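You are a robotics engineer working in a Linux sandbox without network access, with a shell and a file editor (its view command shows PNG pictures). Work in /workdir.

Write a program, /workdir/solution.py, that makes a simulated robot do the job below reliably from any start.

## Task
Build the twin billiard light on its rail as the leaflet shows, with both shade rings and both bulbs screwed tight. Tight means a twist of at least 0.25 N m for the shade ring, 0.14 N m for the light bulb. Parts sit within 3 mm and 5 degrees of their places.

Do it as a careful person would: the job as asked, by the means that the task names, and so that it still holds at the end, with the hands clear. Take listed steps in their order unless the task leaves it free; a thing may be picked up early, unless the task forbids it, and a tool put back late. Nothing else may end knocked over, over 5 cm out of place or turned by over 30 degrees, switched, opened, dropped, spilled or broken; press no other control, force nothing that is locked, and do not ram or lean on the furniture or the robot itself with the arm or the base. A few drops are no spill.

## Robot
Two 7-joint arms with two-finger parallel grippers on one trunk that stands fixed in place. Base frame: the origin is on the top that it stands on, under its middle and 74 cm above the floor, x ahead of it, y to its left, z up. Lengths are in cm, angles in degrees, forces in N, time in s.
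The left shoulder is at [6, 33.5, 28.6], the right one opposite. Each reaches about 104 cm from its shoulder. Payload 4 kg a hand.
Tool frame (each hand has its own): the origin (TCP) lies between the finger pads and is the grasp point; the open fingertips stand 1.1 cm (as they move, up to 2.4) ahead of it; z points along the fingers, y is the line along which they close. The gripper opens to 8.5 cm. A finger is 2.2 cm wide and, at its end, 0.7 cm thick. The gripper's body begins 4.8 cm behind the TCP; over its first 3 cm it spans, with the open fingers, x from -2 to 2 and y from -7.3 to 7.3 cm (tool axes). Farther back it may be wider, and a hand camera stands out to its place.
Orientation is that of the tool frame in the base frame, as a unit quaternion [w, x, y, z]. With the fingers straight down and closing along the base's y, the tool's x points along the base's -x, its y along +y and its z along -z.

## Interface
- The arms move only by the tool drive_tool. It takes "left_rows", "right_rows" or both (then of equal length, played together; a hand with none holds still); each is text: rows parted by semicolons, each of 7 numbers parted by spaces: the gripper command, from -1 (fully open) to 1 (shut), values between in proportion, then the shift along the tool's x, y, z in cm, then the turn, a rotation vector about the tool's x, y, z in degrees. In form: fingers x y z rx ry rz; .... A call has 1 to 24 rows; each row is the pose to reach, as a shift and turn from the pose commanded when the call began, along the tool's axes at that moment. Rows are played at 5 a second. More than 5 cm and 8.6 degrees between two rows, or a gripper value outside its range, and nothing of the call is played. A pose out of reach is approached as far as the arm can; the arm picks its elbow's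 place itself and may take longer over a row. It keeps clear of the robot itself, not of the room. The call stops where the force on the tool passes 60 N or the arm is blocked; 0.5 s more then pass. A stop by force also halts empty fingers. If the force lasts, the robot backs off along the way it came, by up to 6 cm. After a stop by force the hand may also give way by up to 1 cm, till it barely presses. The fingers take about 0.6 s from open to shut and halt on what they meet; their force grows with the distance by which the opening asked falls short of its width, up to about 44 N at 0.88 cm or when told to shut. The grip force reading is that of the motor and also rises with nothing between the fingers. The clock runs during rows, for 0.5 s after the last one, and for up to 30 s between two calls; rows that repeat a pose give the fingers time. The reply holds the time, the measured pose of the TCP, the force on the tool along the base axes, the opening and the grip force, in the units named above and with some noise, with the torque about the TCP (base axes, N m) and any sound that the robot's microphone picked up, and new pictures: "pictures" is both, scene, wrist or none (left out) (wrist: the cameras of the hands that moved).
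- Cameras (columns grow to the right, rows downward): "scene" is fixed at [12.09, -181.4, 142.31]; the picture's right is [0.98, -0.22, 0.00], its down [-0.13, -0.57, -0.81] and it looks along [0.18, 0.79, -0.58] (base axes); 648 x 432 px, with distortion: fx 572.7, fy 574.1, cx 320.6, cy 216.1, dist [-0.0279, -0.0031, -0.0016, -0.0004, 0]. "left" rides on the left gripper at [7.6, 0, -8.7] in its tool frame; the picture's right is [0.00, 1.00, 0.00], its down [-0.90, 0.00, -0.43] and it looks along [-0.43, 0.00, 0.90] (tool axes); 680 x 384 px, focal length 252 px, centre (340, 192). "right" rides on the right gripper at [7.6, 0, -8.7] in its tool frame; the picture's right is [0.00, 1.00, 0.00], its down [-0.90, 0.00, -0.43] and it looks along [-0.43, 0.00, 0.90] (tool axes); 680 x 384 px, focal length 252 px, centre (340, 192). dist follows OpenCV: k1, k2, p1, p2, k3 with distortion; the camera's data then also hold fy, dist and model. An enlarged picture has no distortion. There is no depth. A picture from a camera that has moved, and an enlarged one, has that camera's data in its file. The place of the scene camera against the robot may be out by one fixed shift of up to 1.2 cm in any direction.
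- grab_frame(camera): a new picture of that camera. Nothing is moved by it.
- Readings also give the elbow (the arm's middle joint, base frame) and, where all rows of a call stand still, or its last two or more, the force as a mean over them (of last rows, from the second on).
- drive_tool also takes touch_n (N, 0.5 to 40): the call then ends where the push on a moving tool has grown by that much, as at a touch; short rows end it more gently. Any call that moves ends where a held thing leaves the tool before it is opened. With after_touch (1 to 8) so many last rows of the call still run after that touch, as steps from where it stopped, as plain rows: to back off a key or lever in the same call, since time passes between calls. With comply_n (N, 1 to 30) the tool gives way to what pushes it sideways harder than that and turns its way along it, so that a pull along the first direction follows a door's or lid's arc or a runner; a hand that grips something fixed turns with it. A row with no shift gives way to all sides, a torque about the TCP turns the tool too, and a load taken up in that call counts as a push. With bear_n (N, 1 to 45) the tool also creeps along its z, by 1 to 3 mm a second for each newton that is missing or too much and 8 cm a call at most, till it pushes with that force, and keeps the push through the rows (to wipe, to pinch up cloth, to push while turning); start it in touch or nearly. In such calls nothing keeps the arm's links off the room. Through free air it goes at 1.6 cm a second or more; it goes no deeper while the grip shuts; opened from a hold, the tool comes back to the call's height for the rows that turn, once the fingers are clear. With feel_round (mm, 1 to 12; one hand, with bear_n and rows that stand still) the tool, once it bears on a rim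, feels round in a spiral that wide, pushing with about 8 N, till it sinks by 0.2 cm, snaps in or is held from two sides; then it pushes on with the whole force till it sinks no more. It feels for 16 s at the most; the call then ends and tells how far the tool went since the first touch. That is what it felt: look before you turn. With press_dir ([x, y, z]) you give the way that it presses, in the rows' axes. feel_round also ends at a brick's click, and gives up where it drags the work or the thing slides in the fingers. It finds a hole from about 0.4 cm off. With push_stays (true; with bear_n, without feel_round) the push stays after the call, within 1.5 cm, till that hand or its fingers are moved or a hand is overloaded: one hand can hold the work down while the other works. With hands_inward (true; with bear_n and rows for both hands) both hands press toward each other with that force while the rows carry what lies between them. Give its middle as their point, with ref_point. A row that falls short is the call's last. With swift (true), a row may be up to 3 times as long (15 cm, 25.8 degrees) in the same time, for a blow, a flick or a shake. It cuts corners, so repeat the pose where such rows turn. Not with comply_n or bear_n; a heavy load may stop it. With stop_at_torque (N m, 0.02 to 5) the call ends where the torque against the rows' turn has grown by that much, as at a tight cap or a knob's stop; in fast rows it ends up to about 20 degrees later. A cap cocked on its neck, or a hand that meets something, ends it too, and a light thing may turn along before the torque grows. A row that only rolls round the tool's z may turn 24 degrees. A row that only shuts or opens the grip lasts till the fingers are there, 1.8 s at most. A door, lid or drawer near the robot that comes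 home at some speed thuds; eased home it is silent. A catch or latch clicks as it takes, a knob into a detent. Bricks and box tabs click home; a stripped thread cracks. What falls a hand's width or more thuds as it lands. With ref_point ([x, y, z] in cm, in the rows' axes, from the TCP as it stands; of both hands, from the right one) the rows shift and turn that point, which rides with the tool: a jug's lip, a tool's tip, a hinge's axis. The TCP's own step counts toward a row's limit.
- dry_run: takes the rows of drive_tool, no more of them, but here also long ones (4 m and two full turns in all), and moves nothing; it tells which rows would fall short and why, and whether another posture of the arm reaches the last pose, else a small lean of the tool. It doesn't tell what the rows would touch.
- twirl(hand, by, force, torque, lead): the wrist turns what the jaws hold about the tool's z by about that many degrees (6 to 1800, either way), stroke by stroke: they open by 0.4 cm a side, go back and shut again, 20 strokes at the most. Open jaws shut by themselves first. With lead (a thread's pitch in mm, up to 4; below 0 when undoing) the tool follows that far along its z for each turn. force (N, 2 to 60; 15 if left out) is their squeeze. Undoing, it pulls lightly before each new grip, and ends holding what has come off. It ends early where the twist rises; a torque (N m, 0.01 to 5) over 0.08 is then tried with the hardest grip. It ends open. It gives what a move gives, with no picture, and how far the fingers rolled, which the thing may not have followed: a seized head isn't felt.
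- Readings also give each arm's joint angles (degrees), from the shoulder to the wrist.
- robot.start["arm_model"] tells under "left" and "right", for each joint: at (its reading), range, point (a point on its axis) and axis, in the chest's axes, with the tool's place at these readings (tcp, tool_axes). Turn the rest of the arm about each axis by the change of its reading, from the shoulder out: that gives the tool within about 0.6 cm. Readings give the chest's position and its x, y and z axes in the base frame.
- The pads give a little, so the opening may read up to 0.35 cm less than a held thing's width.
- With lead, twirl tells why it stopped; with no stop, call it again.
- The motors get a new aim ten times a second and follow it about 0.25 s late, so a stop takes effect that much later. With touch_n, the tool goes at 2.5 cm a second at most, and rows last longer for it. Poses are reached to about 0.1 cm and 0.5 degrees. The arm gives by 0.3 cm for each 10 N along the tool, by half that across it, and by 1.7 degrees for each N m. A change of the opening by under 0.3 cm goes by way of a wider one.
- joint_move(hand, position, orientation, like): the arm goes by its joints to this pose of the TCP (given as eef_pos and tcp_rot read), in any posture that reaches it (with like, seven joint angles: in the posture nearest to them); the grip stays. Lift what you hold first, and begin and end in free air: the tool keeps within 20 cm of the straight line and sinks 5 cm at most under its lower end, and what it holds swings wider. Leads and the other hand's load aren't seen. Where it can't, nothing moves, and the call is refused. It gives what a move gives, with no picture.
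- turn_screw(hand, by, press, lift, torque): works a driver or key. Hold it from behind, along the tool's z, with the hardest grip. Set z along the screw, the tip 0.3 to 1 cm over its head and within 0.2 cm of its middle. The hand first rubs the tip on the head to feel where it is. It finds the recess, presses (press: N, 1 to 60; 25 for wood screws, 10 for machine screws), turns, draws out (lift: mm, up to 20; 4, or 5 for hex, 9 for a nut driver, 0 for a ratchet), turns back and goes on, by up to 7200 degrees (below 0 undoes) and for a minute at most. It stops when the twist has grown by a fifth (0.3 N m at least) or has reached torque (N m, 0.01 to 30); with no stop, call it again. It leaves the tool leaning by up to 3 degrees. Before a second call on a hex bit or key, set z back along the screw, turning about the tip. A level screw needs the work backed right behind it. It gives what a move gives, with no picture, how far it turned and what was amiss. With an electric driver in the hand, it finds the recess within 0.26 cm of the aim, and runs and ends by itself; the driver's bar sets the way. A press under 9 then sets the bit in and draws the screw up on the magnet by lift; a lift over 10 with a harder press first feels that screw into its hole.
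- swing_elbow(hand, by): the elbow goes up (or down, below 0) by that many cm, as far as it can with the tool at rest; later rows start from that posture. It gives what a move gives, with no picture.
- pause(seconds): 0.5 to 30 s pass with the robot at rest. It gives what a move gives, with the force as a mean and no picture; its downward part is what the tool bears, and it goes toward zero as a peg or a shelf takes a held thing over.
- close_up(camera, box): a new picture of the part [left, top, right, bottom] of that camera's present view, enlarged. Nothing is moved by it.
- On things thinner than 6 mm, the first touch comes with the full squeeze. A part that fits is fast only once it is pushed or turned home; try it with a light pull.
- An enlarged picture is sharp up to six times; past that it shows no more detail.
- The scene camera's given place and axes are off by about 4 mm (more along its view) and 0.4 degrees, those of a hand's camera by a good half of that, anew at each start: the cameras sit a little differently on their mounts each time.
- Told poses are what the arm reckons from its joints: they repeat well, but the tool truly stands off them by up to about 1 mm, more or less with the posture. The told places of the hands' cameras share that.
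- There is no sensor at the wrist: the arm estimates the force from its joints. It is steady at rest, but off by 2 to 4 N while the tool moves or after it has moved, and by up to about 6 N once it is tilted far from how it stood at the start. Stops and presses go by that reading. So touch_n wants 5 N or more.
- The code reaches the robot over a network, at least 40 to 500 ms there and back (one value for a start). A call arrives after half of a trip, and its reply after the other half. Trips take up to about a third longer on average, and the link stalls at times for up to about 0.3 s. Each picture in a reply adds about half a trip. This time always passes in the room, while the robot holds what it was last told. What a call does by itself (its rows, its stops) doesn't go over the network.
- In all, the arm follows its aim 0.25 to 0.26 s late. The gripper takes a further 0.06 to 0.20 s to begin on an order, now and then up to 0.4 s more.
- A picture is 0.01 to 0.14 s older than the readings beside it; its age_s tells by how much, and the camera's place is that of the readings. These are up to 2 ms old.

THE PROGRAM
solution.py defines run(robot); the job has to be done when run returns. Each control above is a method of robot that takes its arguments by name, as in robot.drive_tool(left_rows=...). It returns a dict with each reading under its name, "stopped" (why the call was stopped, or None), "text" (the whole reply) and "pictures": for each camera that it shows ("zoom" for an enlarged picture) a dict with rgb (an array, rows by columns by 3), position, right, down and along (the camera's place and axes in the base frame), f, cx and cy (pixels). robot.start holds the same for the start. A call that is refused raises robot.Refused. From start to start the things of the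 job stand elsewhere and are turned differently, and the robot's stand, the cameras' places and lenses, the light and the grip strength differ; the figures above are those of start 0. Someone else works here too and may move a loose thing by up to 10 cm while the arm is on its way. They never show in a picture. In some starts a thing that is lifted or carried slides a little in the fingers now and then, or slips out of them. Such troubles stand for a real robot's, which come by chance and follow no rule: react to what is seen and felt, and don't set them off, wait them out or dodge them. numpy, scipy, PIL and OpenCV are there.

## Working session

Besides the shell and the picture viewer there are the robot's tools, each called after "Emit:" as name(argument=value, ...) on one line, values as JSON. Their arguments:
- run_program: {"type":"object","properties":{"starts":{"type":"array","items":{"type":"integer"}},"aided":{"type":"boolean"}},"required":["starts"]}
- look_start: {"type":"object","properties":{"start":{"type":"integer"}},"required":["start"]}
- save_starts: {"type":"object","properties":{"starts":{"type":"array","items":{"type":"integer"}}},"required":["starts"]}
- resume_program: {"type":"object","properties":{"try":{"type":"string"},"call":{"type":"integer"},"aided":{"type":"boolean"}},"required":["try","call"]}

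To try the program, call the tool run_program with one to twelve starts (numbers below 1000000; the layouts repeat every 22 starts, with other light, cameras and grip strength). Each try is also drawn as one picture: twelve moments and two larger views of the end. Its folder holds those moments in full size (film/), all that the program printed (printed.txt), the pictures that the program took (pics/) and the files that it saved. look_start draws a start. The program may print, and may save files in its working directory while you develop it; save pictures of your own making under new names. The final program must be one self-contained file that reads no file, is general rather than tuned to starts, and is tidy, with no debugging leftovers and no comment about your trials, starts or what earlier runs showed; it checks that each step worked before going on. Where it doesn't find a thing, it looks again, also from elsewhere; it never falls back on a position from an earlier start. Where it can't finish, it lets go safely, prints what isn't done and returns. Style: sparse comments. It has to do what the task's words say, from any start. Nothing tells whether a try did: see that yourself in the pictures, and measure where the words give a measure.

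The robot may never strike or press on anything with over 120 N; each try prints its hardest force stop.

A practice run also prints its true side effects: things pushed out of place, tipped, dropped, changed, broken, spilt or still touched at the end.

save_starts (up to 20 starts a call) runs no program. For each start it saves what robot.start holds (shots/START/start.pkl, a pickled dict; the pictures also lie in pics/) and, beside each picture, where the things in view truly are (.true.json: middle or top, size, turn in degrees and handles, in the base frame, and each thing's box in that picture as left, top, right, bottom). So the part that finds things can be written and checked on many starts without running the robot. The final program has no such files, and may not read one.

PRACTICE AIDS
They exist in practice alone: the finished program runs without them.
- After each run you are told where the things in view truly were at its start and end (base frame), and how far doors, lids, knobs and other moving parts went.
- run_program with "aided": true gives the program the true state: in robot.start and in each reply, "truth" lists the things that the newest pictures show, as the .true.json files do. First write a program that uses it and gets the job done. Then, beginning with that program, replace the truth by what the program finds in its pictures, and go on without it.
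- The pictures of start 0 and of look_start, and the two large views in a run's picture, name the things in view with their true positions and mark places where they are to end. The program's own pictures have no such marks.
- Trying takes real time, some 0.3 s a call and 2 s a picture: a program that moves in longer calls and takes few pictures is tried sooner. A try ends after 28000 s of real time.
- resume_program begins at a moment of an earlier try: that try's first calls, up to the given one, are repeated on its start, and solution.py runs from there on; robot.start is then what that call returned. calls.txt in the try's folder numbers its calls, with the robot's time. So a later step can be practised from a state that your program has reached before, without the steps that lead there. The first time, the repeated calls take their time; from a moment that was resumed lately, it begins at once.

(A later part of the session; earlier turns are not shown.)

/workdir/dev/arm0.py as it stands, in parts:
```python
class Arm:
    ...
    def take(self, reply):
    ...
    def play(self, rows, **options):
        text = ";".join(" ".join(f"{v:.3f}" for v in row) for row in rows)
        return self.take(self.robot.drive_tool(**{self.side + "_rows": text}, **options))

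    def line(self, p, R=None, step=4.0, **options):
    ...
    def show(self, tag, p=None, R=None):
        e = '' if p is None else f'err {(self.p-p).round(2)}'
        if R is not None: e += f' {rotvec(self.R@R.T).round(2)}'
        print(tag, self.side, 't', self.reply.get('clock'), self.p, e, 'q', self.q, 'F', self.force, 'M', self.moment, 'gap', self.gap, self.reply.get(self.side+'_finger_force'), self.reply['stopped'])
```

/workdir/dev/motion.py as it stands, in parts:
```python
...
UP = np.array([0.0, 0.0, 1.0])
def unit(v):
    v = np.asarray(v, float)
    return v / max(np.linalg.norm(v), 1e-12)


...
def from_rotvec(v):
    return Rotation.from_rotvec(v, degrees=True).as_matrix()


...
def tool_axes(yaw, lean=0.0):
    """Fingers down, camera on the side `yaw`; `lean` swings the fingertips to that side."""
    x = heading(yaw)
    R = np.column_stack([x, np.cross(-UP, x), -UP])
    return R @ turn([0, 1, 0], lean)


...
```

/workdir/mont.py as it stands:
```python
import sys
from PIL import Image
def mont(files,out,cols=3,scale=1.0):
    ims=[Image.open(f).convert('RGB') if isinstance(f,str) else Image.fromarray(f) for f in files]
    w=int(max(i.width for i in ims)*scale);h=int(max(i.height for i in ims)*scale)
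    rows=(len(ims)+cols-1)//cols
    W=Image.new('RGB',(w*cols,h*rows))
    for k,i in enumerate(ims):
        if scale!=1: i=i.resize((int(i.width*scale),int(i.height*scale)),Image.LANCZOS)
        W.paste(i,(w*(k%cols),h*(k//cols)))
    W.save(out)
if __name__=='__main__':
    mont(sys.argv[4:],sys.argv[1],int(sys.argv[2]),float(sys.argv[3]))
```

```bash
cd /workdir; head -52 runs/005_start3/printed.txt | cut -c1-260; head -12 runs/005_start3/calls.txt | cut -c1-200; python3 -c "
import pickle
from mont import mont
v=pickle.load(open('runs/005_start3/views.pkl','rb'))
print([x[0] for x in v])
mont([v[i][3]['rgb'] for i in (0,1,2,5,8,10,11,15,16)],'pics/m.png',3)
mont([x[4]['rgb'] for x in v if x[4] is not None][1:],'pics/m2.png',3)
"
```

```text
up left t 0.8 [33.49 54.53 38.  ]  q [ -24.9    4.5   14.8   88.4   -1.2   87.2 -140.3] F [ 0.6 -0.3 -0.7] M [ 0.04  0.03 -0.09] gap 8.51 0.1 None
clock: 8.6
left_eef_pos: [62.03, 25.01, 36.01]
left_tcp_rot: [0.001, 0.997, -0.077, 0.001]
left_contact_force: [-0.3, -1.5, 0.1]
left_moment: [0.42, -0.06, 0.12]
left_finger_gap: 8.51
left_finger_force: 0.0
left_joint angles: [7.6, 37.3, -0.7, 43.7, 0.3, 98.8, 0.7]
left_elbow: [31.3, 30.1, 62.09]
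right_eef_pos: [42.09, -18.45, 32.03]
right_tcp_rot: [0.0, 0.0, 1.0, 0.0]
right_contact_force: [0.0, -0.7, -0.3]
right_moment: [0.01, 0.04, -0.04]
right_finger_gap: 8.51
right_finger_force: 0.0
right_joint angles: [-9.6, 15.2, -40.7, 90.3, 10.1, 78.1, 147.7]
right_elbow: [16.39, -35.5, 69.32]
chest position: [-0.02, 0.0, 28.59]
chest axes: [[1.0, 0.0, 0.0], [0.0, 1.0, 0.0], [0.0, 0.0, 1.0]] dict_keys(['stopped', 'text', 'clock', 'left_eef_pos', 'left_tcp_rot', 'left_contact_force', 'left_moment', 'left_finger_gap', 'left_finger_force', 'left_joint angles', 'left_elbow', 'right_eef_po
[ 8.  37.4  0.  43.6  0.  99.   0.6]
home left t 8.6 [62.03 25.01 36.01] err [0.03 0.01 0.01] [-0.12 -0.11 -0.25] q [ 7.6 37.3 -0.7 43.7  0.3 98.8  0.7] F [-0.3 -1.5  0.1] M [ 0.42 -0.06  0.12] gap 8.51 0.0 None
up right t 9.8 [ 42.09 -18.46  37.98]  q [ -9.4  13.9 -41.1  80.8   9.   88.6 149. ] F [-0.1 -0.4 -0.6] M [ 0.03 -0.03  0.02] gap 8.51 0.2 None
[13.   6.   0.  97.8  0.  76.2  1. ]
home right t 18.0 [ 39.98 -25.03  32.  ] err [-0.02 -0.03  0.  ] [ 0.01 -0.11  0.1 ] q [ 7.9  6.1 -5.6 97.7  0.6 76.2  0.5] F [0.4 0.  0.4] M [ 0.04 -0.01  0.2 ] gap 8.51 0.1 None
sock right t 22.9 [38.24 -4.27 15.73] err [0.04 0.03 0.03] [0.32 0.12 0.32] q [ 33.   26.9 -11.7 102.1   6.4  51.5  -4.9] F [ 0.6 -0.7  1.1] M [-0.2   0.06  0.11] gap 8.51 0.0 None
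sock right t 24.4 [38.15 -4.32 15.62] err [-0.05 -0.02 -0.08] [-0.25  0.02 -0.19] q [ 33.6  27.1 -11.4 102.1   6.7  51.7  -6. ] F [ 0.6 -0.7 -0.6] M [-0.14  0.    0.1 ] gap 8.51 0.0 None
sock right t 29.4 [38.17 -4.29 15.67] err [-0.03  0.01 -0.03] [-0.43  0.15  0.05] q [ 17.3  31.5 -36.1 101.1  22.3  55.1  79.7] F [-0.9 -1.   0.5] M [-0.09 -0.12  0.06] gap 8.51 0.1 None
sock right t 30.2 [38.14 -4.3  15.68] err [-0.06  0.   -0.02] [ 0.07  0.22 -0.56] q [ 16.8  31.3 -36.2 101.5  21.9  54.4  79.6] F [-0.3 -2.  -0.7] M [ 0.01 -0.06  0.09] gap 8.51 0.0 None
sock right t 38.4 [38.18 -4.2  15.73] err [-0.02  0.1   0.03] [-0.16 -0.04  0.38] q [ 50.   26.3  11.5 102.6  -6.2  51.7 -93.3] F [-0.8 -1.4  1.7] M [0.22 0.11 0.24] gap 8.51 0.1 None
sock right t 39.2 [38.19 -4.35 15.71] err [-0.01 -0.05  0.01] [-0.19  0.37 -0.13] q [ 49.6  26.5  11.5 102.5  -6.5  52.2 -93.2] F [-0.9  0.4  1.3] M [-0.04  0.08  0.21] gap 8.51 0.2 None
coll right t 43.8 [ 49.12 -17.32  12.48] err [ 0.02 -0.02 -0.02] [ 0.07  0.25 -0.44] q [16.6 32.3 -4.6 99.1  3.2 48.9 -2.4] F [-0.6 -1.1  1. ] M [ 0.19 -0.31  0.05] gap 8.51 0.1 None
coll right t 44.6 [ 49.08 -17.32  12.5 ] err [-0.02 -0.02  0.  ] [ 0.17 -0.32  0.26] q [16.6 32.  -4.7 99.7  3.4 48.  -2.1] F [-0.6 -0.3 -0.1] M [ 0.15 -0.2   0.  ] gap 8.51 0.0 None
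coll right t 50.0 [ 49.02 -17.34  12.39] err [-0.08 -0.04 -0.11] [0.13 0.45 0.08] q [  1.9  35.4 -27.1  98.6  19.5  51.1  83.4] F [ 1.4 -0.9  0.4] M [-0.08  0.24  0.11] gap 8.51 0.1 None
coll right t 50.8 [ 49.13 -17.24  12.59] err [0.03 0.06 0.09] [ 0.19 -0.37  0.08] q [  2.1  34.9 -27.   99.   19.8  50.4  83.1] F [-0.8 -0.8  0.7] M [ 0.03 -0.09 -0.01] gap 8.51 0.1 None
coll right t 59.4 [ 49.09 -17.36  12.47] err [-0.01 -0.06 -0.03] [-0.43  0.2  -0.04] q [ 33.1  32.8  19.5  99.8 -13.2  49.9 -87.3] F [ 0.5 -0.9  0.4] M [0.16 0.02 0.15] gap 8.51 0.0 None
coll right t 60.2 [ 49.06 -17.27  12.45] err [-0.04  0.03 -0.05] [ 0.12 -0.4   0.04] q [ 32.8  32.4  19.2 100.5 -13.6  49.  -86.9] F [-0.4 -0.4  0.5] M [ 0.08 -0.17  0.05] gap 8.51 0.0 None
gask right t 65.6 [ 42.81 -23.72  10.63] err [ 0.01 -0.02  0.03] [0.07 0.36 0.02] q [ 13.1  26.4  -1.  115.4   0.5  38.5   0.6] F [-0.5 -0.9  0.6] M [-0.05 -0.09  0.27] gap 8.51 0.0 None
gask right t 66.4 [ 42.77 -23.71  10.51] err [-0.03 -0.01 -0.09] [-0.3  -0.39  0.02] q [ 13.9  26.2  -0.5 116.1   1.1  37.5  -0.4] F [ 0.4 -0.3  0.5] M [-0.1   0.07  0.16] gap 8.51 0.0 None
wash right t 69.9 [ 36.49 -30.1   10.41] err [0.09 0.   0.01] [ 0.1   0.24 -0.11] q [  6.7  19.8   2.  128.6  -1.5  31.8   2.8] F [-0.5 -0.9  1.1] M [ 0.02 -0.13  0.04] gap 8.51 0.2 None
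wash right t 70.9 [ 36.37 -30.08  10.45] err [-0.03  0.02  0.05] [-0.32 -0.36  0.01] q [  7.6  19.4   2.4 129.3  -0.9  30.9   1.8] F [-0.6 -0.7 -0.1] M [-0.06 -0.24  0.02] gap 8.51 0.0 None
ring right t 74.8 [ 30.11 -36.43   9.07] err [ 0.01 -0.03 -0.03] [-0.45  0.14  0.22] q [ -1.3  16.5   8.  140.4  -4.6  23.4   6.7] F [-0.4 -1.2  0.9] M [ 0.04 -0.16 -0.03] gap 8.51 0.0 None
ring right t 75.6 [ 30.12 -36.44   9.17] err [ 0.02 -0.04  0.07] [0.13 0.22 0.11] q [ -2.3  16.3   7.5 140.2  -5.3  23.9   7.8] F [-0.8 -0.2 -0.4] M [-0.02 -0.14 -0.1 ] gap 8.51 0.0 None
bulb right t 80.4 [ 55.95 -10.64  15.67] err [ 0.05 -0.04  0.07] [ 0.05 -0.22 -0.26] q [21.6 39.6 -4.3 77.9  3.2 62.4 -2. ] F [ 0.  -0.3  0.1] M [-0.07 -0.01  0.1 ] gap 8.51 0.1 None
bulb right t 81.2 [ 55.82 -10.66  15.46] err [-0.08 -0.06 -0.14] [-0.09 -0.14  0.33] q [21.6 39.6 -4.4 78.3  3.3 62.1 -1.6] F [ 0.5 -0.5  1.4] M [-0.06  0.09  0.09] gap 8.51 0.1 None
clock: 81.2
left_eef_pos: [62.02, 25.0, 36.01]
left_tcp_rot: [0.001, 0.997, -0.076, 0.001]
left_contact_force: [-0.2, -1.9, -0.6]
left_moment: [0.38, -0.03, 0.14]
left_finger_gap: 8.51
left_finger_force: 0.0
1 0.8 s drive_tool
2 8.6 s joint_move
3 8.7 s grab_frame
4 9.8 s drive_tool
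5 18.0 s joint_move
6 18.1 s grab_frame
7 19.5 s drive_tool
8 22.1 s drive_tool
9 22.9 s drive_tool
10 24.4 s drive_tool
11 24.6 s close_up
12 25.4 s drive_tool
['lefthome', 'righthome', 'sock0', 'sock100', 'sock-100', 'coll0', 'coll100', 'coll-100', 'gask0', 'wash0', 'ring0', 'bulb0', 'Lcoll', 'Lgask', 'Lwash', 'Lring', 'Lshade']
```

View /workdir/pics/m.png

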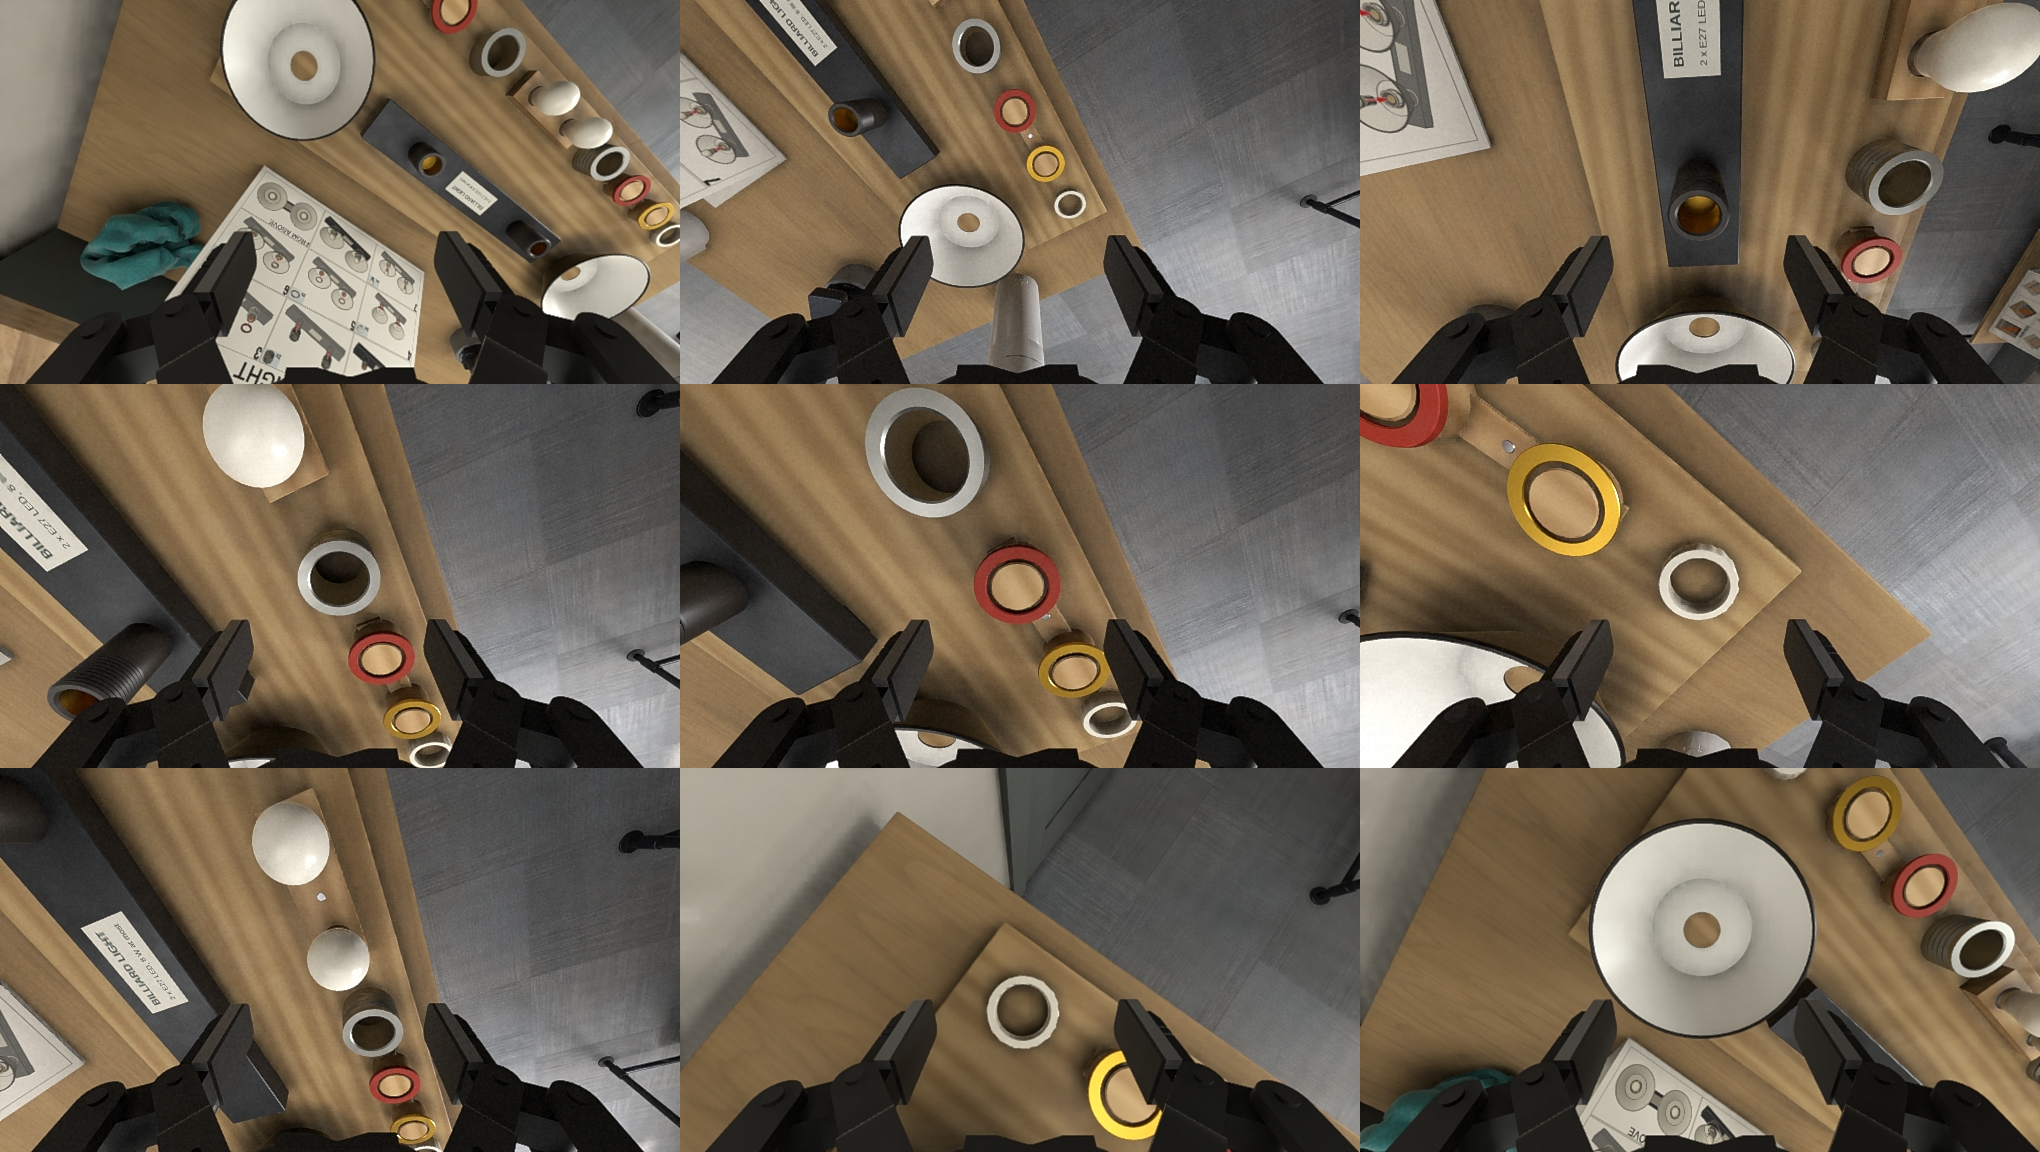

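View /workdir/pics/m2.png

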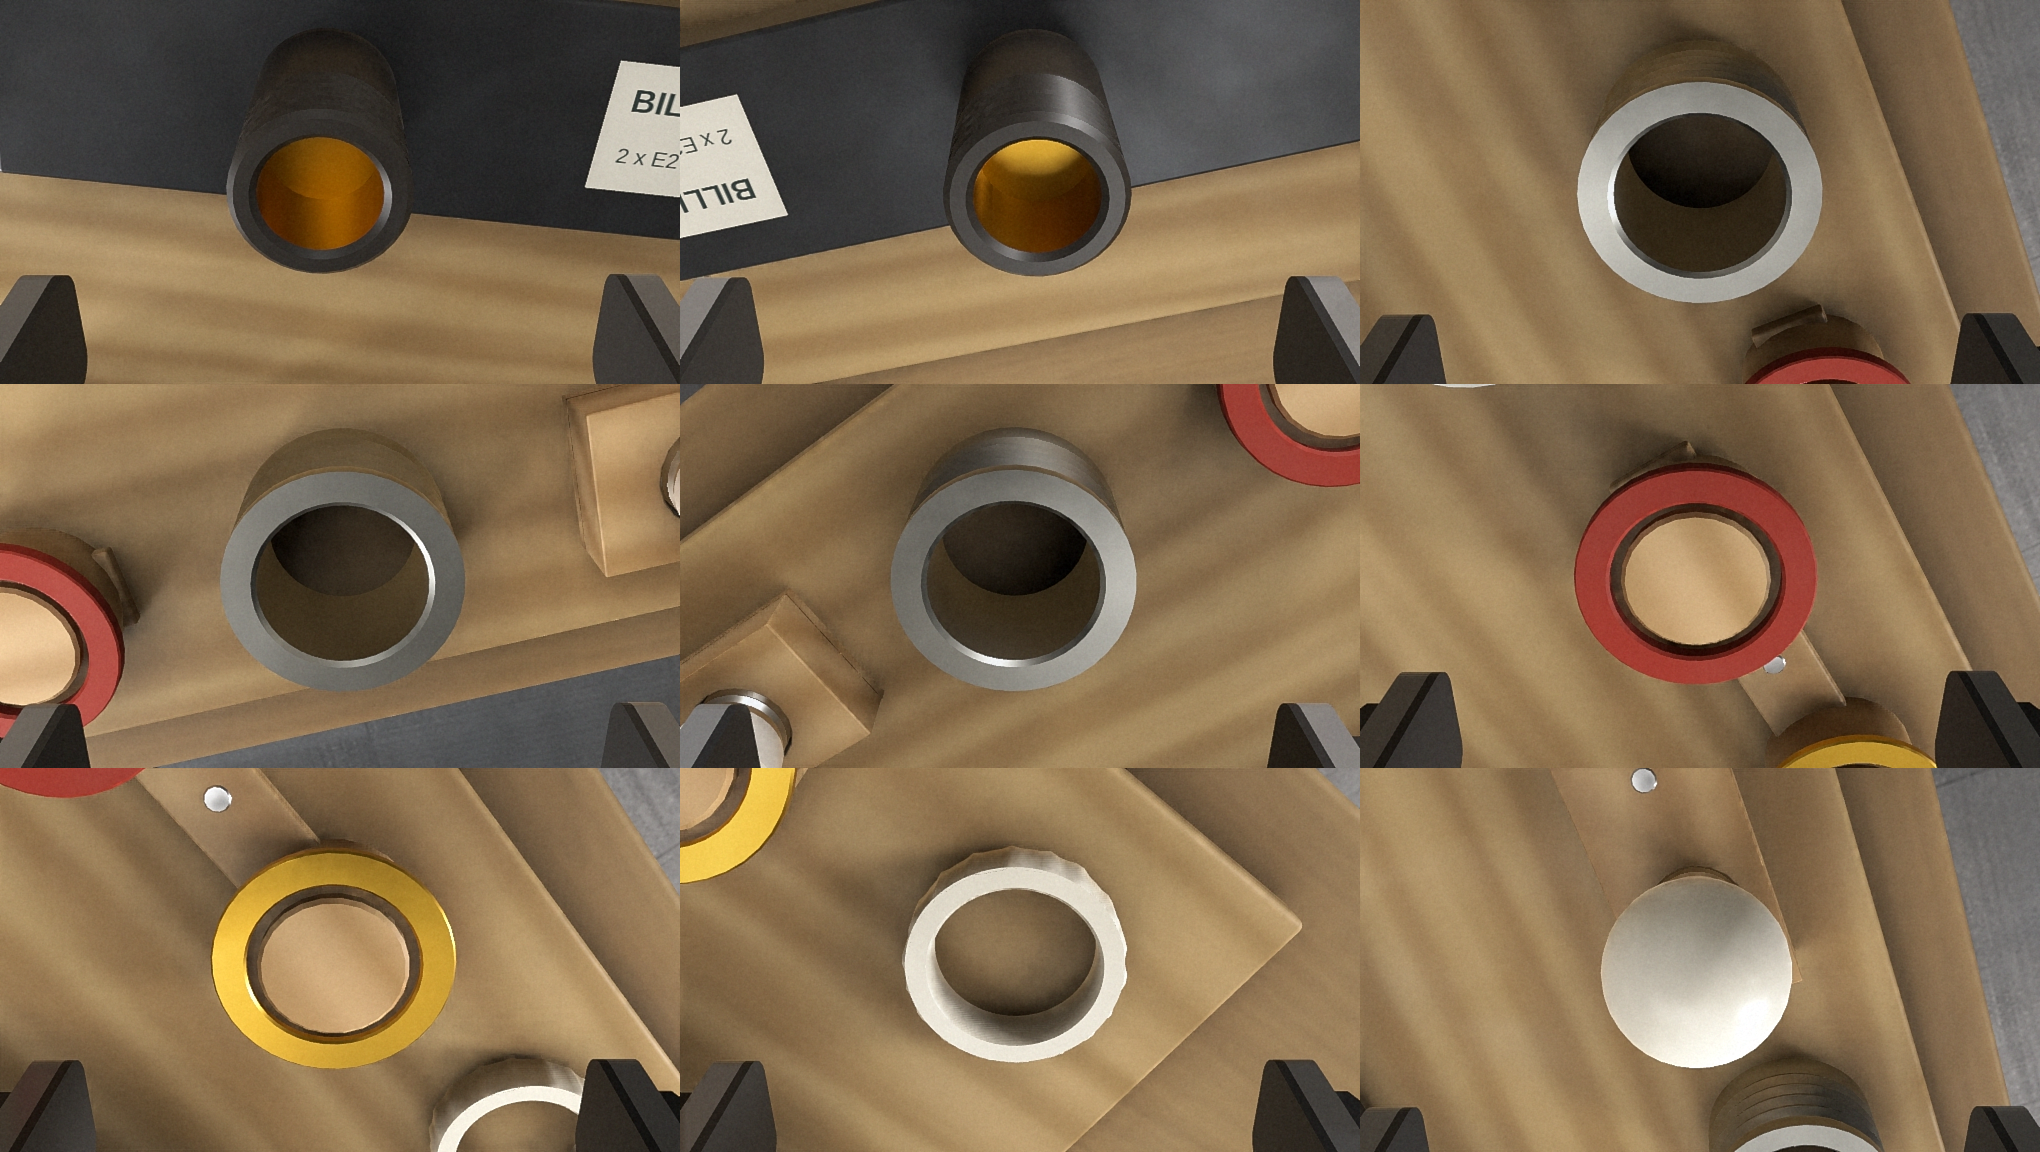

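```bash
cd /workdir && cat > dev/view0.py <<'E'


class View:
    def __init__(self, picture, mount=np.zeros(6)):
        self.picture = picture
        self.rgb = np.asarray(picture["rgb"], np.float32)
        axes = np.column_stack([picture["right"], picture["down"], picture["along"]])
        self.eye = np.asarray(picture["position"]) + axes @ mount[:3]
        self.axes = axes @ from_rotvec(mount[3:])
        self.f = picture["f"]
        self.middle = np.array([picture["cx"], picture["cy"]]) - 0.5

    def project(self, points):
        d = (points - self.eye) @ self.axes
        return self.middle + self.f * d[..., :2] / np.maximum(d[..., 2:], 0.1)

    def rays(self, uv):
        xy = (np.asarray(uv) - self.middle) / self.f
        return np.concatenate([xy, np.ones_like(xy[..., :1])], -1) @ self.axes.T

    def on_level(self, uv, z):
        d = self.rays(uv)
        return self.eye + d * (z - self.eye[2]) / d[..., 2:]

    def sample(self, uv, image=None):
        image = self.rgb if image is None else image
        return cv2.remap(image, uv.astype(np.float32), None, cv2.INTER_LINEAR, borderMode=cv2.BORDER_REPLICATE)
E
cat > dev/t2.py <<'E'
import pickle,json
exec(open('dev/motion.py').read()+open('dev/view0.py').read())
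from PIL import Image
np.set_printoptions(precision=3,suppress=True,linewidth=200)
v={x[0]:x for x in pickle.load(open('runs/005_start3/views.pkl','rb'))}
def circ(V,c,r,feat,w=0.5):
    c=np.array(c,float)
    for w in (w,0.2,0.1):
        a=np.linspace(0,2*np.pi,90,endpoint=False);d=np.c_[np.cos(a),np.sin(a),0*a]
        s=np.linspace(-w,w,81)+r
        P=c+d[:,None]*s[None,:,None]
        f=feat(V.sample(V.project(P),cv2.GaussianBlur(V.rgb,(0,0),1)))
        g=np.gradient(cv2.GaussianBlur(f,(9,1),0),axis=1);k=g.argmin(1)
        E=P[np.arange(90),k]
        o=least_squares(lambda x:np.linalg.norm(E[:,:2]-x[:2],axis=1)-x[2],[*c[:2],r],loss='cauchy',f_scale=0.02)
        c[:2]=o.x[:2];r=o.x[2]
    return c,r,np.median(abs(o.fun)),V.project(E)
obs=[]
for n in v:
    if n[0]=='L' or 'home' in n or 'bulb' in n: continue
    c,rs,f={'sock':((38.2,-4.3,10.6),[1.37],lambda p:np.log(p[...,0]+10)-np.log(p[...,2]+10)),'coll':((49.1,-17.3,5.5),[2.9,-2.2],lambda p:p[...,2]),'gask':((42.8,-23.7,4.6),[2.9,-2.1],lambda p:p[...,0]-p[...,1]),'wash':((36.4,-30.1,4.4),[2.9,-2.1],lambda p:p[...,1]-p[...,2]),'ring':((30.1,-36.4,3.1),[2.7,-2.05],lambda p:p[...,2])}[n[:4]]
    for r in rs:
      for k in (3,4):
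        o=circ(View(v[n][k]),c,abs(r),lambda p:f(p)*np.sign(r))
        print(n,k,o[0],round(o[1],3),round(o[2],3))
        if k==4 and r>0 and n[:4] in('sock','coll'): obs.append((n[:4]=='coll',v[n][k],o[3]))
def res(x):
    out=[x[:3]*0.1,x[3:6]*0.1]
    for i,p,uv in obs:
        c=x[6+4*i:10+4*i]
        E=View(p,x[:6]).on_level(uv,c[2]);out.append(np.linalg.norm(E-c[:3],axis=1)-c[3])
    return np.concatenate(out)
o=least_squares(res,[0]*6+[38.2,-4.3,10.6,1.37,49.1,-17.3,5.5,2.9],loss='soft_l1',f_scale=0.02);print(o.x,np.median(abs(o.fun)))
# side views: rectified on the vertical plane through the axis
import glob
ims=[]
for k,c,W in ((14,(38.2,-4.3,6.2),5),(10,(55.9,-10.6,6.2),5),(3,(21.6,-20.2,6.2),11)):
    p=json.load(open(f'runs/004_start10/pics/{k:03d}_zoom.json'));p['rgb']=np.array(Image.open(f'runs/004_start10/pics/{k:03d}_zoom.png').convert('RGB'))
    V=View(p);c=np.array(c);u=unit(np.cross(c-V.eye,UP))
    s=np.linspace(-W,W,660);P=c+s[None,:,None]*u-s[:,None,None]*UP
    im=(V.sample(V.project(P))/255)**0.7*255;im=im.astype(np.uint8).copy()
    for z in range(0,13):
        y=int((W-(z-c[2]))/2/W*659);cv2.line(im,(0,y),(659,y),(0,255,0),1);cv2.putText(im,str(z),(0,y),0,.5,(255,255,0))
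    for x in range(-W,W+1):
        y=int((W+x)/2/W*659);cv2.line(im,(y,0),(y,659),(0,128,255),1)
    ims.append(im)
Image.fromarray(np.hstack(ims)).save('pics/m.png')
E
python3 dev/t2.py
```

```text
sock0 3 [37.779 -4.597 10.6  ] 1.335 0.029
sock0 4 [37.717 -4.603 10.6  ] 1.341 0.014
sock100 3 [37.96  -4.748 10.6  ] 1.281 0.023
sock100 4 [37.991 -4.734 10.6  ] 1.326 0.009
sock-100 3 [37.915 -4.408 10.6  ] 1.334 0.019
sock-100 4 [37.867 -4.367 10.6  ] 1.347 0.011
coll0 3 [ 48.938 -17.302   5.5  ] 2.883 0.012
coll0 4 [ 48.94  -17.306   5.5  ] 2.879 0.004
coll0 3 [ 48.955 -17.313   5.5  ] 2.13 0.016
coll0 4 [ 48.941 -17.31    5.5  ] 2.163 0.005
coll100 3 [ 49.319 -17.572   5.5  ] 2.927 0.023
coll100 4 [ 49.3   -17.556   5.5  ] 2.892 0.01
coll100 3 [ 49.194 -17.525   5.5  ] 2.048 0.02
coll100 4 [ 49.206 -17.515   5.5  ] 2.078 0.017
coll-100 3 [ 49.218 -16.984   5.5  ] 2.884 0.013
coll-100 4 [ 49.22  -16.982   5.5  ] 2.887 0.005
coll-100 3 [ 49.205 -17.067   5.5  ] 2.082 0.029
coll-100 4 [ 49.22  -16.983   5.5  ] 2.173 0.004
gask0 3 [ 42.597 -23.623   4.6  ] 2.855 0.011
gask0 4 [ 42.582 -23.627   4.6  ] 2.858 0.009
gask0 3 [ 42.604 -23.633   4.6  ] 2.036 0.015
gask0 4 [ 42.609 -23.614   4.6  ] 2.033 0.005
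wash0 3 [ 36.228 -29.951   4.4  ] 2.852 0.016
wash0 4 [ 36.202 -29.944   4.4  ] 2.842 0.007
wash0 3 [ 36.216 -29.955   4.4  ] 2.065 0.014
wash0 4 [ 36.274 -29.928   4.4  ] 2.038 0.014
ring0 3 [ 29.876 -36.241   3.1  ] 2.619 0.016
ring0 4 [ 29.875 -36.242   3.1  ] 2.611 0.006
ring0 3 [ 29.866 -36.274   3.1  ] 2.062 0.016
ring0 4 [ 29.862 -36.267   3.1  ] 2.083 0.011
[  0.143   0.132   6.467   0.622  -0.639  -0.062  38.01   -4.448  10.058   0.82   49.21  -17.257   5.821   1.749] 0.008077259430609218
```

View /workdir/pics/m.png

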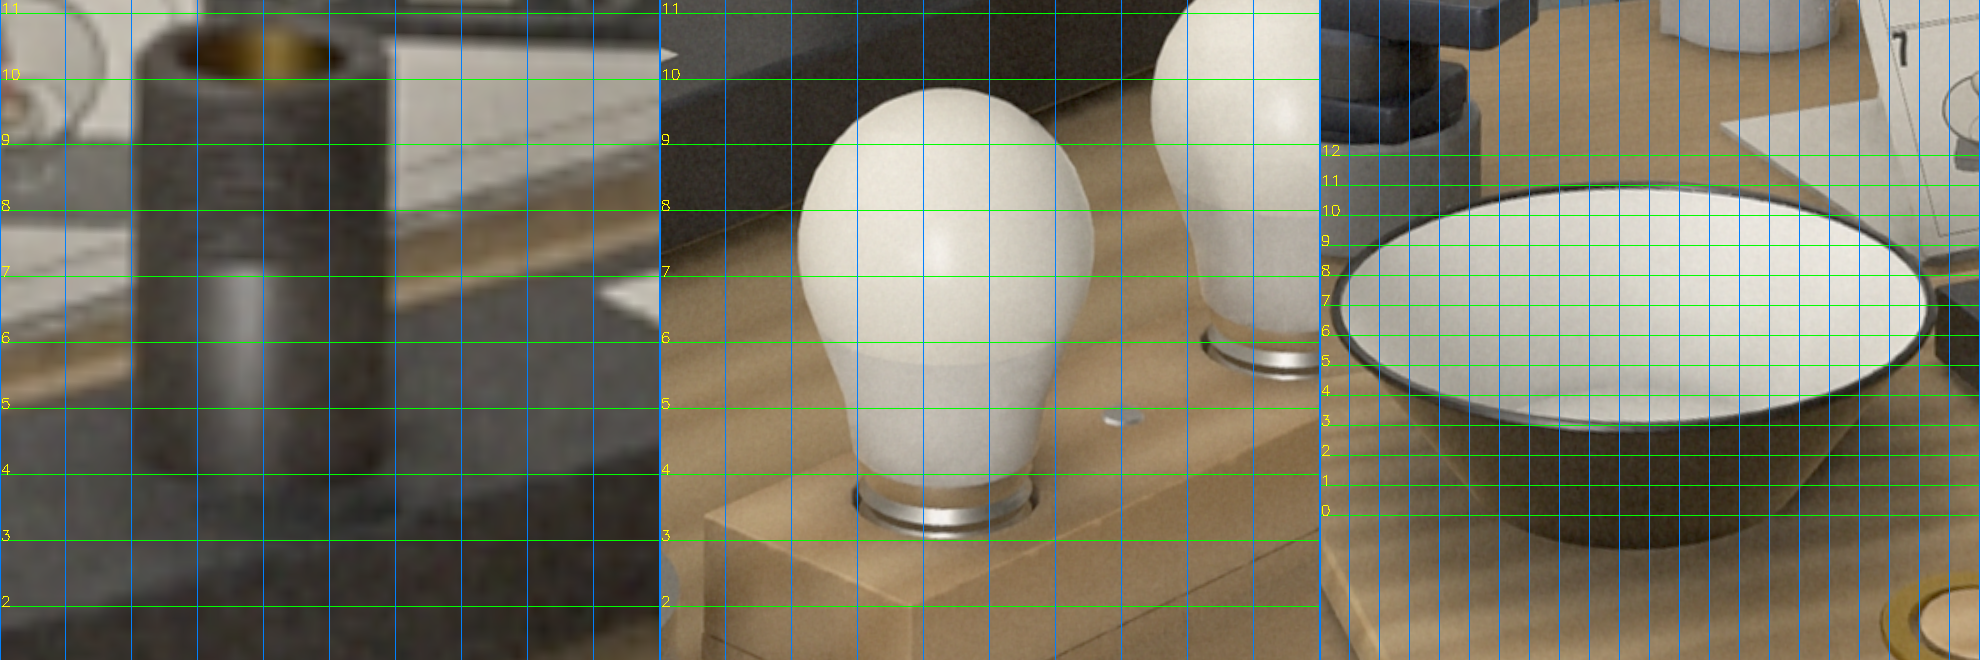

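```bash
cd /workdir && cat > dev/e2.py <<'E'

import pickle
def zoom(robot, a, c, rad):
    R=a.R; cam=dict(position=a.p+R@[7.6,0,-8.7],right=R@[0,1,0],down=R@[-.903,0,-.43],along=R@[-.43,0,.903],f=252,cx=340,cy=192)
    d=np.array(c)-cam['position']; z=d@cam['along']
    u,v,s=cam['cx']+cam['f']*(d@cam['right'])/z, cam['cy']+cam['f']*(d@cam['down'])/z, cam['f']/z
    m=rad*s
    b=[int(x) for x in (max(0,u-m),max(0,v-m),min(680,u+m),min(384,v+m))]
    r=robot.close_up(camera=a.side,box=b)
    return r

def run(robot):
    a=Arm(robot,'right')
    out=[]
    def snap(n,c,rad):
        r=zoom(robot,a,c,rad); out.append((n,a.p,a.R,r['pictures']['zoom'],r.get('truth')))
        print('snap',n,[(t['name'][-6:],t['centre'],t.get('tilt')) for t in r.get('truth',[]) if np.linalg.norm(np.array(t['centre'])-c)<6], list(r.keys())[:8])
    p=np.array([49.1,-17.3,12]);R=tool_axes(45)
    a.line(p,R);a.show('a',p,R)
    for i in range(3):
        a.play([[-1,0,0,0,0,0,0]]);a.show('zero',p,R)
    for i in range(2):
        a.take(robot.pause(seconds=1));a.show('pause',p,R)
    for i in range(4):
        a.play([[-1,0.03,0,0,0,0,0]]);p=p+R@[.03,0,0];a.show('x',p,R)
    for i in range(5):
        a.play([[-1,0,0,0.3,0,0,0]]);p=p+R@[0,0,.3];a.show('z',p,R)
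    for i in range(3):
        a.play([[-1,0,0,0.3,0,0,0]]*5);p=p+R@[0,0,.3];a.show('z5',p,R)
    S=np.array([37.97,-4.53,10.7])
    for n,c,zg,seat in (('coll',(49.1,-17.3),5.5,8.2),('gask',(42.8,-23.7),5.7,10.0)):
        a.fingers=-0.75
        a.line(np.array([*c,16]),R)
        p=np.array([*c,zg]);a.line(p+3*UP,R);a.line(p,R);a.show('at',p,R)
        a.fingers=1
        r=a.play([[1,0,0,0,0,0,0]]);a.show('grip',p,R)
        snap(n+'grip',a.p,4.5)
        a.line(np.array([*c,17]),R);a.show('lift')
        h=zg-(1.7 if n=='coll' else 4.1)
        a.line(S+UP*(h+2)-R[:,0]*5,R);snap(n+'side',a.p+R@[2,0,2],6)
        a.line(S+UP*(h+1),R);a.line(S+UP*(h+.5),R);a.show('over');snap(n+'over',a.p,4.5)
        r=a.line(np.array([*S[:2],seat-.5]),R,step=0.25,touch_n=7);a.show('down');print(r['text'][:300])
        snap(n+'down',a.p,4.5)
        a.fingers=-0.75
        a.play([[a.fingers,0,0,0,0,0,0]]);a.show('open')
        a.line(S+UP*5,R);snap(n+'done',S,4.5)
    pickle.dump(out,open('views.pkl','wb'))
E
cat dev/motion.py dev/arm0.py dev/e2.py > solution.py
```

```text
(no output)
```

Emit:
resume_program(try="runs/005_start3", call=5, aided=true)

```text
start 3: the program ran to its end; ended at 69 s after 50 calls; force stops 0; side effects: none; picture: runs/006_start3/film.png
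truly, at the start (base frame, cm): ribbed lamp collar middle [49.1, -17.3, 3.6], turned 135.0 degrees; shade gasket middle [42.8, -23.7, 4.4], turned 135.0 degrees; lamp shade middle [21.6, -20.2, 4.7], turned 135.0 degrees; brass washer middle [36.4, -30.1, 4.3], turned 135.0 degrees; ribbed lamp collar middle [68.2, 1.8, 3.6], turned 135.0 degrees; shade gasket middle [74.6, 8.1, 4.4], turned 135.0 degrees; lamp shade middle [71.1, 29.3, 4.7], turned 135.0 degrees; brass washer middle [81.0, 14.5, 4.3], turned 135.0 degrees; shade ring middle [30.1, -36.4, 2.4], turned 135.0 degrees; light bulb middle [55.9, -10.6, 6.0], turned 135.0 degrees; shade ring middle [87.3, 20.9, 2.4], turned 135.0 degrees; light bulb middle [61.5, -5.0, 6.0], turned 135.0 degrees; light rail middle [46.7, 4.2, 6.2], turned 45.0 degrees; billiard light leaflet middle [34.3, 32.9, 13.3], turned 43.0 degrees; lamp work board middle [50.6, 0.4, 2.3], turned 45.0 degrees; teal t-shirt middle [43.8, 67.7, 3.5], its own corners (two of the hem, then the upper outer ends) [[46.4, 73.7, 0.1], [46.1, 66.8, 0.1], [35.6, 61.0, 0.1], [39.4, 68.8, 0.1]], the middle of its top edge [41.2, 68.1, 7.7], 17% lying open
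truly, at the end (base frame, cm): ribbed lamp collar middle [37.9, -4.6, 6.6], turned 135.0 degrees; shade gasket middle [42.9, -23.7, 4.4], turned 136.0 degrees; lamp shade middle [21.6, -20.2, 4.7], turned 135.0 degrees; brass washer middle [36.4, -30.1, 4.3], turned 135.0 degrees; ribbed lamp collar middle [68.2, 1.8, 3.6], turned 135.0 degrees; shade gasket middle [74.6, 8.1, 4.4], turned 135.0 degrees; lamp shade middle [71.1, 29.3, 4.7], turned 135.0 degrees; brass washer middle [81.0, 14.5, 4.3], turned 135.0 degrees; shade ring middle [30.1, -36.4, 2.4], turned 135.0 degrees; light bulb middle [55.9, -10.6, 6.0], turned 135.0 degrees; shade ring middle [87.3, 20.9, 2.4], turned 135.0 degrees; light bulb middle [61.5, -5.0, 6.0], turned 135.0 degrees; light rail middle [46.7, 4.2, 6.2], turned 45.0 degrees; lamp work board middle [50.6, 0.4, 2.3], turned 45.0 degrees; billiard light leaflet middle [34.3, 32.9, 13.3], turned 43.0 degrees
 'text', '1.88 times; it has an f, cx and cy of its own', 'truth', 'pictures']
open right t 52.7 [38.02 -4.51 10.77]  q [ 34.2  31.3 -10.  106.1   7.   43.2  -3.1] F [ 0.7 -0.4  0.4] M [-0.02  0.19 -0.05] gap 7.49 0.1 None
snap colldone [('collar', [37.9, -4.6, 6.6], 0)] ['stopped', 'text', '2.65 times; it has an f, cx and cy of its own', 'truth', 'pictures']
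at right t 57.6 [ 42.82 -23.63   5.75] err [0.02 0.07 0.05] [ 0.11  0.04 -0.08] q [  9.2  32.8  -6.5 117.9   7.   29.7  24. ] F [-1.2 -1.3  1.6] M [ 0.31 -0.08  0.13] gap 7.49 0.1 None
grip right t 59.3 [ 42.86 -23.63   5.79] err [0.06 0.07 0.09] [0.   0.   0.18] q [  9.2  32.8  -6.6 117.9   7.2  29.8  24.2] F [-1.  -0.7  1.2] M [ 0.   -0.11 -0.01] gap 5.79 35.4 None
snap gaskgrip [('gasket', [42.8, -23.7, 4.4], 0)] ['stopped', 'text', '1.88 times; it has an f, cx and cy of its own', 'truth', 'pictures']
lift right t 60.7 [ 43.05 -23.65  11.81]  q [  7.7  25.1  -8.5 115.2   5.9  39.3  25.4] F [-0.1 -0.8  1.5] M [-0.09  0.02  0.07] gap 0.0 27.4 stopped in row 3 (right hand): the held thing left the tool; the commanded pose is now the measured one
snap gaskside [] ['stopped', 'text', '1.53 times; it has an f, cx and cy of its own', 'truth', 'pictures']
over right t 64.2 [37.95 -4.6  12.81]  q [ 34.4  29.2 -10.1 105.    6.9  46.5  -2.9] F [-0.9 -0.1  2. ] M [-0.14  0.03 -0.01] gap 0.0 27.5 None
snap gaskover [] ['stopped', 'text', '1.88 times; it has an f, cx and cy of its own', 'truth', 'pictures']
down right t 66.0 [37.89 -4.57 12.05]  q [ 34.5  29.9 -10.  105.5   7.1  45.4  -3.2] F [-2.1 -0.8  3.2] M [-0.03  0.16  0.07] gap 0.0 27.4 stopped in row 5 (right hand): the force on the tool changed by as much as was asked; the commanded pose now lies on the row's line, as far along as the tool got
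clock: 66.0
left_eef_pos: [62.02, 25.05, 36.0]
left_tcp_rot: [0.001, 0.997, -0.076, 0.001]
left_contact_force: [0.0, -0.4, 0.3]
left_moment: [0.23, -0.03, 0.15]
left_finger_gap: 8.51
left_finger_force: 0.1
left_joint angles: [7.6, 37.3, -0.6, 43.8, 0.3, 98.8, 0.6]
left_elbow: [31.31, 30.1, 62.09]
ri
snap gaskdown [('collar', [37.9, -4.6, 6.6], 0)] ['stopped', 'text', '1.88 times; it has an f, cx and cy of its own', 'truth', 'pictures']
open right t 67.6 [38.02 -4.58 12.05]  q [ 34.7  30.   -9.8 105.2   7.3  45.6  -3.4] F [-1.1 -1.4 -0.1] M [-0.06  0.    0.03] gap 7.44 0.0 None
snap gaskdone [('collar', [37.9, -4.6, 6.6], 0)] ['stopped', 'text', '2.65 times; it has an f, cx and cy of its own', 'truth', 'pictures']
```

```bash
cd /workdir; grep -E "^(a|zero|pause|x|z|z5|at|grip|lift|over|down) " runs/006_start3/printed.txt | head -24| cut -c1-230; python3 -c "
import pickle
from mont import mont
v=pickle.load(open('runs/006_start3/views.pkl','rb'))
mont([x[3]['rgb'] for x in v[:6]],'pics/m.png',3)
"
```

```text
a right t 19.9 [ 49.12 -17.27  11.96] err [ 0.02  0.03 -0.04] [-0.09  0.21 -0.08] q [15.3 33.  -6.9 99.3  5.  48.1 20.5] F [-1.2  0.   0.6] M [ 0.06 -0.13  0.03] gap 8.51 0.2 None
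zero right t 20.7 [ 49.11 -17.31  12.  ] err [ 0.01 -0.01  0.  ] [-0.04  0.11 -0.23] q [15.2 32.9 -6.9 99.4  5.  48.  20.5] F [ 0.1 -0.3 -0.3] M [0.1  0.12 0.07] gap 8.51 0.2 None
zero right t 21.5 [ 49.11 -17.31  12.  ] err [ 0.01 -0.01  0.  ] [-0.04  0.11 -0.23] q [15.2 32.9 -6.9 99.4  5.  48.  20.5] F [ 0.1  0.2 -0.4] M [0.04 0.09 0.06] gap 8.51 0.1 None
zero right t 22.3 [ 49.11 -17.31  12.  ] err [ 0.01 -0.01  0.  ] [-0.04  0.11 -0.23] q [15.2 32.9 -6.9 99.4  5.  48.  20.5] F [-0.1 -0.5 -0.6] M [0.12 0.05 0.04] gap 8.51 0.0 None
pause right t 23.9 [ 49.11 -17.31  12.  ] err [ 0.01 -0.01  0.  ] [-0.04  0.11 -0.23] q [15.2 32.9 -6.9 99.4  5.  48.  20.5] F [ 0.3 -0.8 -0.4] M [0.13 0.07 0.05] gap 8.51 0.2 None
pause right t 25.5 [ 49.11 -17.31  12.  ] err [ 0.01 -0.01  0.  ] [-0.04  0.11 -0.23] q [15.2 32.9 -6.9 99.4  5.  48.  20.5] F [ 0.  -0.8 -0.7] M [0.11 0.04 0.06] gap 8.51 0.0 None
x right t 26.3 [ 49.11 -17.31  12.  ] err [-0.01 -0.03  0.  ] [-0.04  0.11 -0.23] q [15.2 32.9 -6.9 99.4  5.  48.  20.5] F [-0.2 -1.  -0.9] M [0.13 0.01 0.06] gap 8.51 0.0 None
x right t 27.1 [ 49.11 -17.31  12.  ] err [-0.03 -0.05  0.  ] [-0.04  0.11 -0.23] q [15.2 32.9 -6.9 99.4  5.  48.  20.5] F [-0.3 -1.6 -1. ] M [0.22 0.01 0.07] gap 8.51 0.2 None
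x right t 27.9 [ 49.13 -17.22  12.  ] err [-0.03  0.02  0.  ] [-0.04  0.11 -0.23] q [15.3 32.9 -6.9 99.4  5.  48.1 20.4] F [ 0.2 -2.2 -0.7] M [0.29 0.06 0.05] gap 8.51 0.0 None
x right t 28.7 [ 49.12 -17.23  11.98] err [-0.06 -0.01 -0.02] [-0.04  0.11 -0.23] q [15.3 32.9 -6.9 99.4  5.  48.1 20.4] F [ 0.6 -1.6 -0.3] M [0.18 0.15 0.07] gap 8.51 0.0 None
z right t 29.5 [ 49.17 -17.22  11.64] err [-0.01 -0.   -0.06] [-0.04  0.11 -0.23] q [15.3 33.3 -6.8 99.5  5.  47.6 20.3] F [-0.5 -1.2  1. ] M [0.01 0.   0.07] gap 8.51 0.0 None
z right t 30.3 [ 49.17 -17.21  11.32] err [-0.01  0.01 -0.08] [-0.04  0.11 -0.23] q [15.4 33.6 -6.8 99.7  5.1 47.1 20.3] F [-0.5 -1.1  0.9] M [ 0.   -0.14  0.1 ] gap 8.51 0.1 None
z right t 31.1 [ 49.17 -17.21  11.06] err [-0.01  0.01 -0.04] [-0.04  0.11 -0.23] q [15.4 33.8 -6.8 99.8  5.1 46.7 20.3] F [-0.2 -0.4  1.1] M [-0.16 -0.11  0.08] gap 8.51 0.0 None
z right t 31.9 [ 49.17 -17.21  10.73] err [-0.01  0.01 -0.07] [-0.04  0.11 -0.23] q [ 15.4  34.2  -6.7 100.    5.2  46.2  20.2] F [-0.2 -1.3  1.8] M [ 0.   -0.11  0.12] gap 8.51 0.0 None
z right t 32.7 [ 49.19 -17.18  10.45] err [ 0.01  0.04 -0.05] [-0.04  0.11 -0.23] q [ 15.5  34.5  -6.7 100.1   5.2  45.8  20.2] F [-0.6  0.4  0.8] M [-0.22 -0.14  0.21] gap 8.51 0.2 None
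z5 right t 34.3 [ 49.2  -17.17  10.16] err [ 0.02  0.05 -0.04] [-0.04  0.11 -0.23] q [ 15.5  34.7  -6.6 100.3   5.3  45.3  20.1] F [ 0.3 -0.5  1.7] M [-0.01  0.02  0.06] gap 8.51 0.2 None
z5 right t 35.9 [ 49.2  -17.17   9.86] err [ 0.02  0.05 -0.04] [-0.04  0.11 -0.23] q [ 15.5  35.   -6.6 100.5   5.4  44.9  20.1] F [-0.7 -0.2  1.3] M [-0.07 -0.09  0.09] gap 8.51 0.1 None
z5 right t 37.5 [ 49.2  -17.19   9.56] err [ 0.02  0.03 -0.04] [-0.04  0.11 -0.23] q [ 15.5  35.3  -6.6 100.6   5.4  44.4  20. ] F [-0.5  0.5  0.7] M [-0.12 -0.06 -0.04] gap 8.51 0.2 None
at right t 40.3 [ 49.07 -17.36   5.5 ] err [-0.03 -0.06  0.  ] [ 0.    0.   -0.18] q [ 15.7  39.4  -6.1 102.9   6.3  38.   19.3] F [-0.3 -1.   1.4] M [ 0.22 -0.01  0.14] gap 7.39 0.0 None
grip right t 42.0 [ 49.05 -17.37   5.52] err [-0.05 -0.07  0.02] [ 0.04 -0.11 -0.18] q [ 15.7  39.3  -6.1 103.    6.3  38.   19.3] F [-0.4 -0.6  1. ] M [ 0.14 -0.03  0.06] gap 5.79 35.6 None
lift right t 43.4 [ 49.07 -17.23  16.97]  q [14.5 28.6 -8.  95.9  4.6 55.8 20.7] F [-0.4 -0.7 -2.8] M [-0.02 -0.02  0.  ] gap 5.79 35.5 None
over right t 46.9 [37.99 -4.47 15.04]  q [ 34.1  27.1 -10.5 103.3   6.2  50.1  -2.7] F [-0.4 -0.9  0.1] M [ 0.11 -0.12  0.29] gap 5.79 35.3 None
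down right t 51.6 [37.81 -4.65 10.67]  q [ 34.7  31.4  -9.7 106.3   7.3  43.3  -3.6] F [-2.3 -2.5  0.8] M [0.01 0.13 0.05] gap 5.79 35.9 stopped in row 19 (right hand): the force on the tool changed by as much as was asked; the co
at right t 57.6 [ 42.82 -23.63   5.75] err [0.02 0.07 0.05] [ 0.11  0.04 -0.08] q [  9.2  32.8  -6.5 117.9   7.   29.7  24. ] F [-1.2 -1.3  1.6] M [ 0.31 -0.08  0.13] gap 7.49 0.1 None
```

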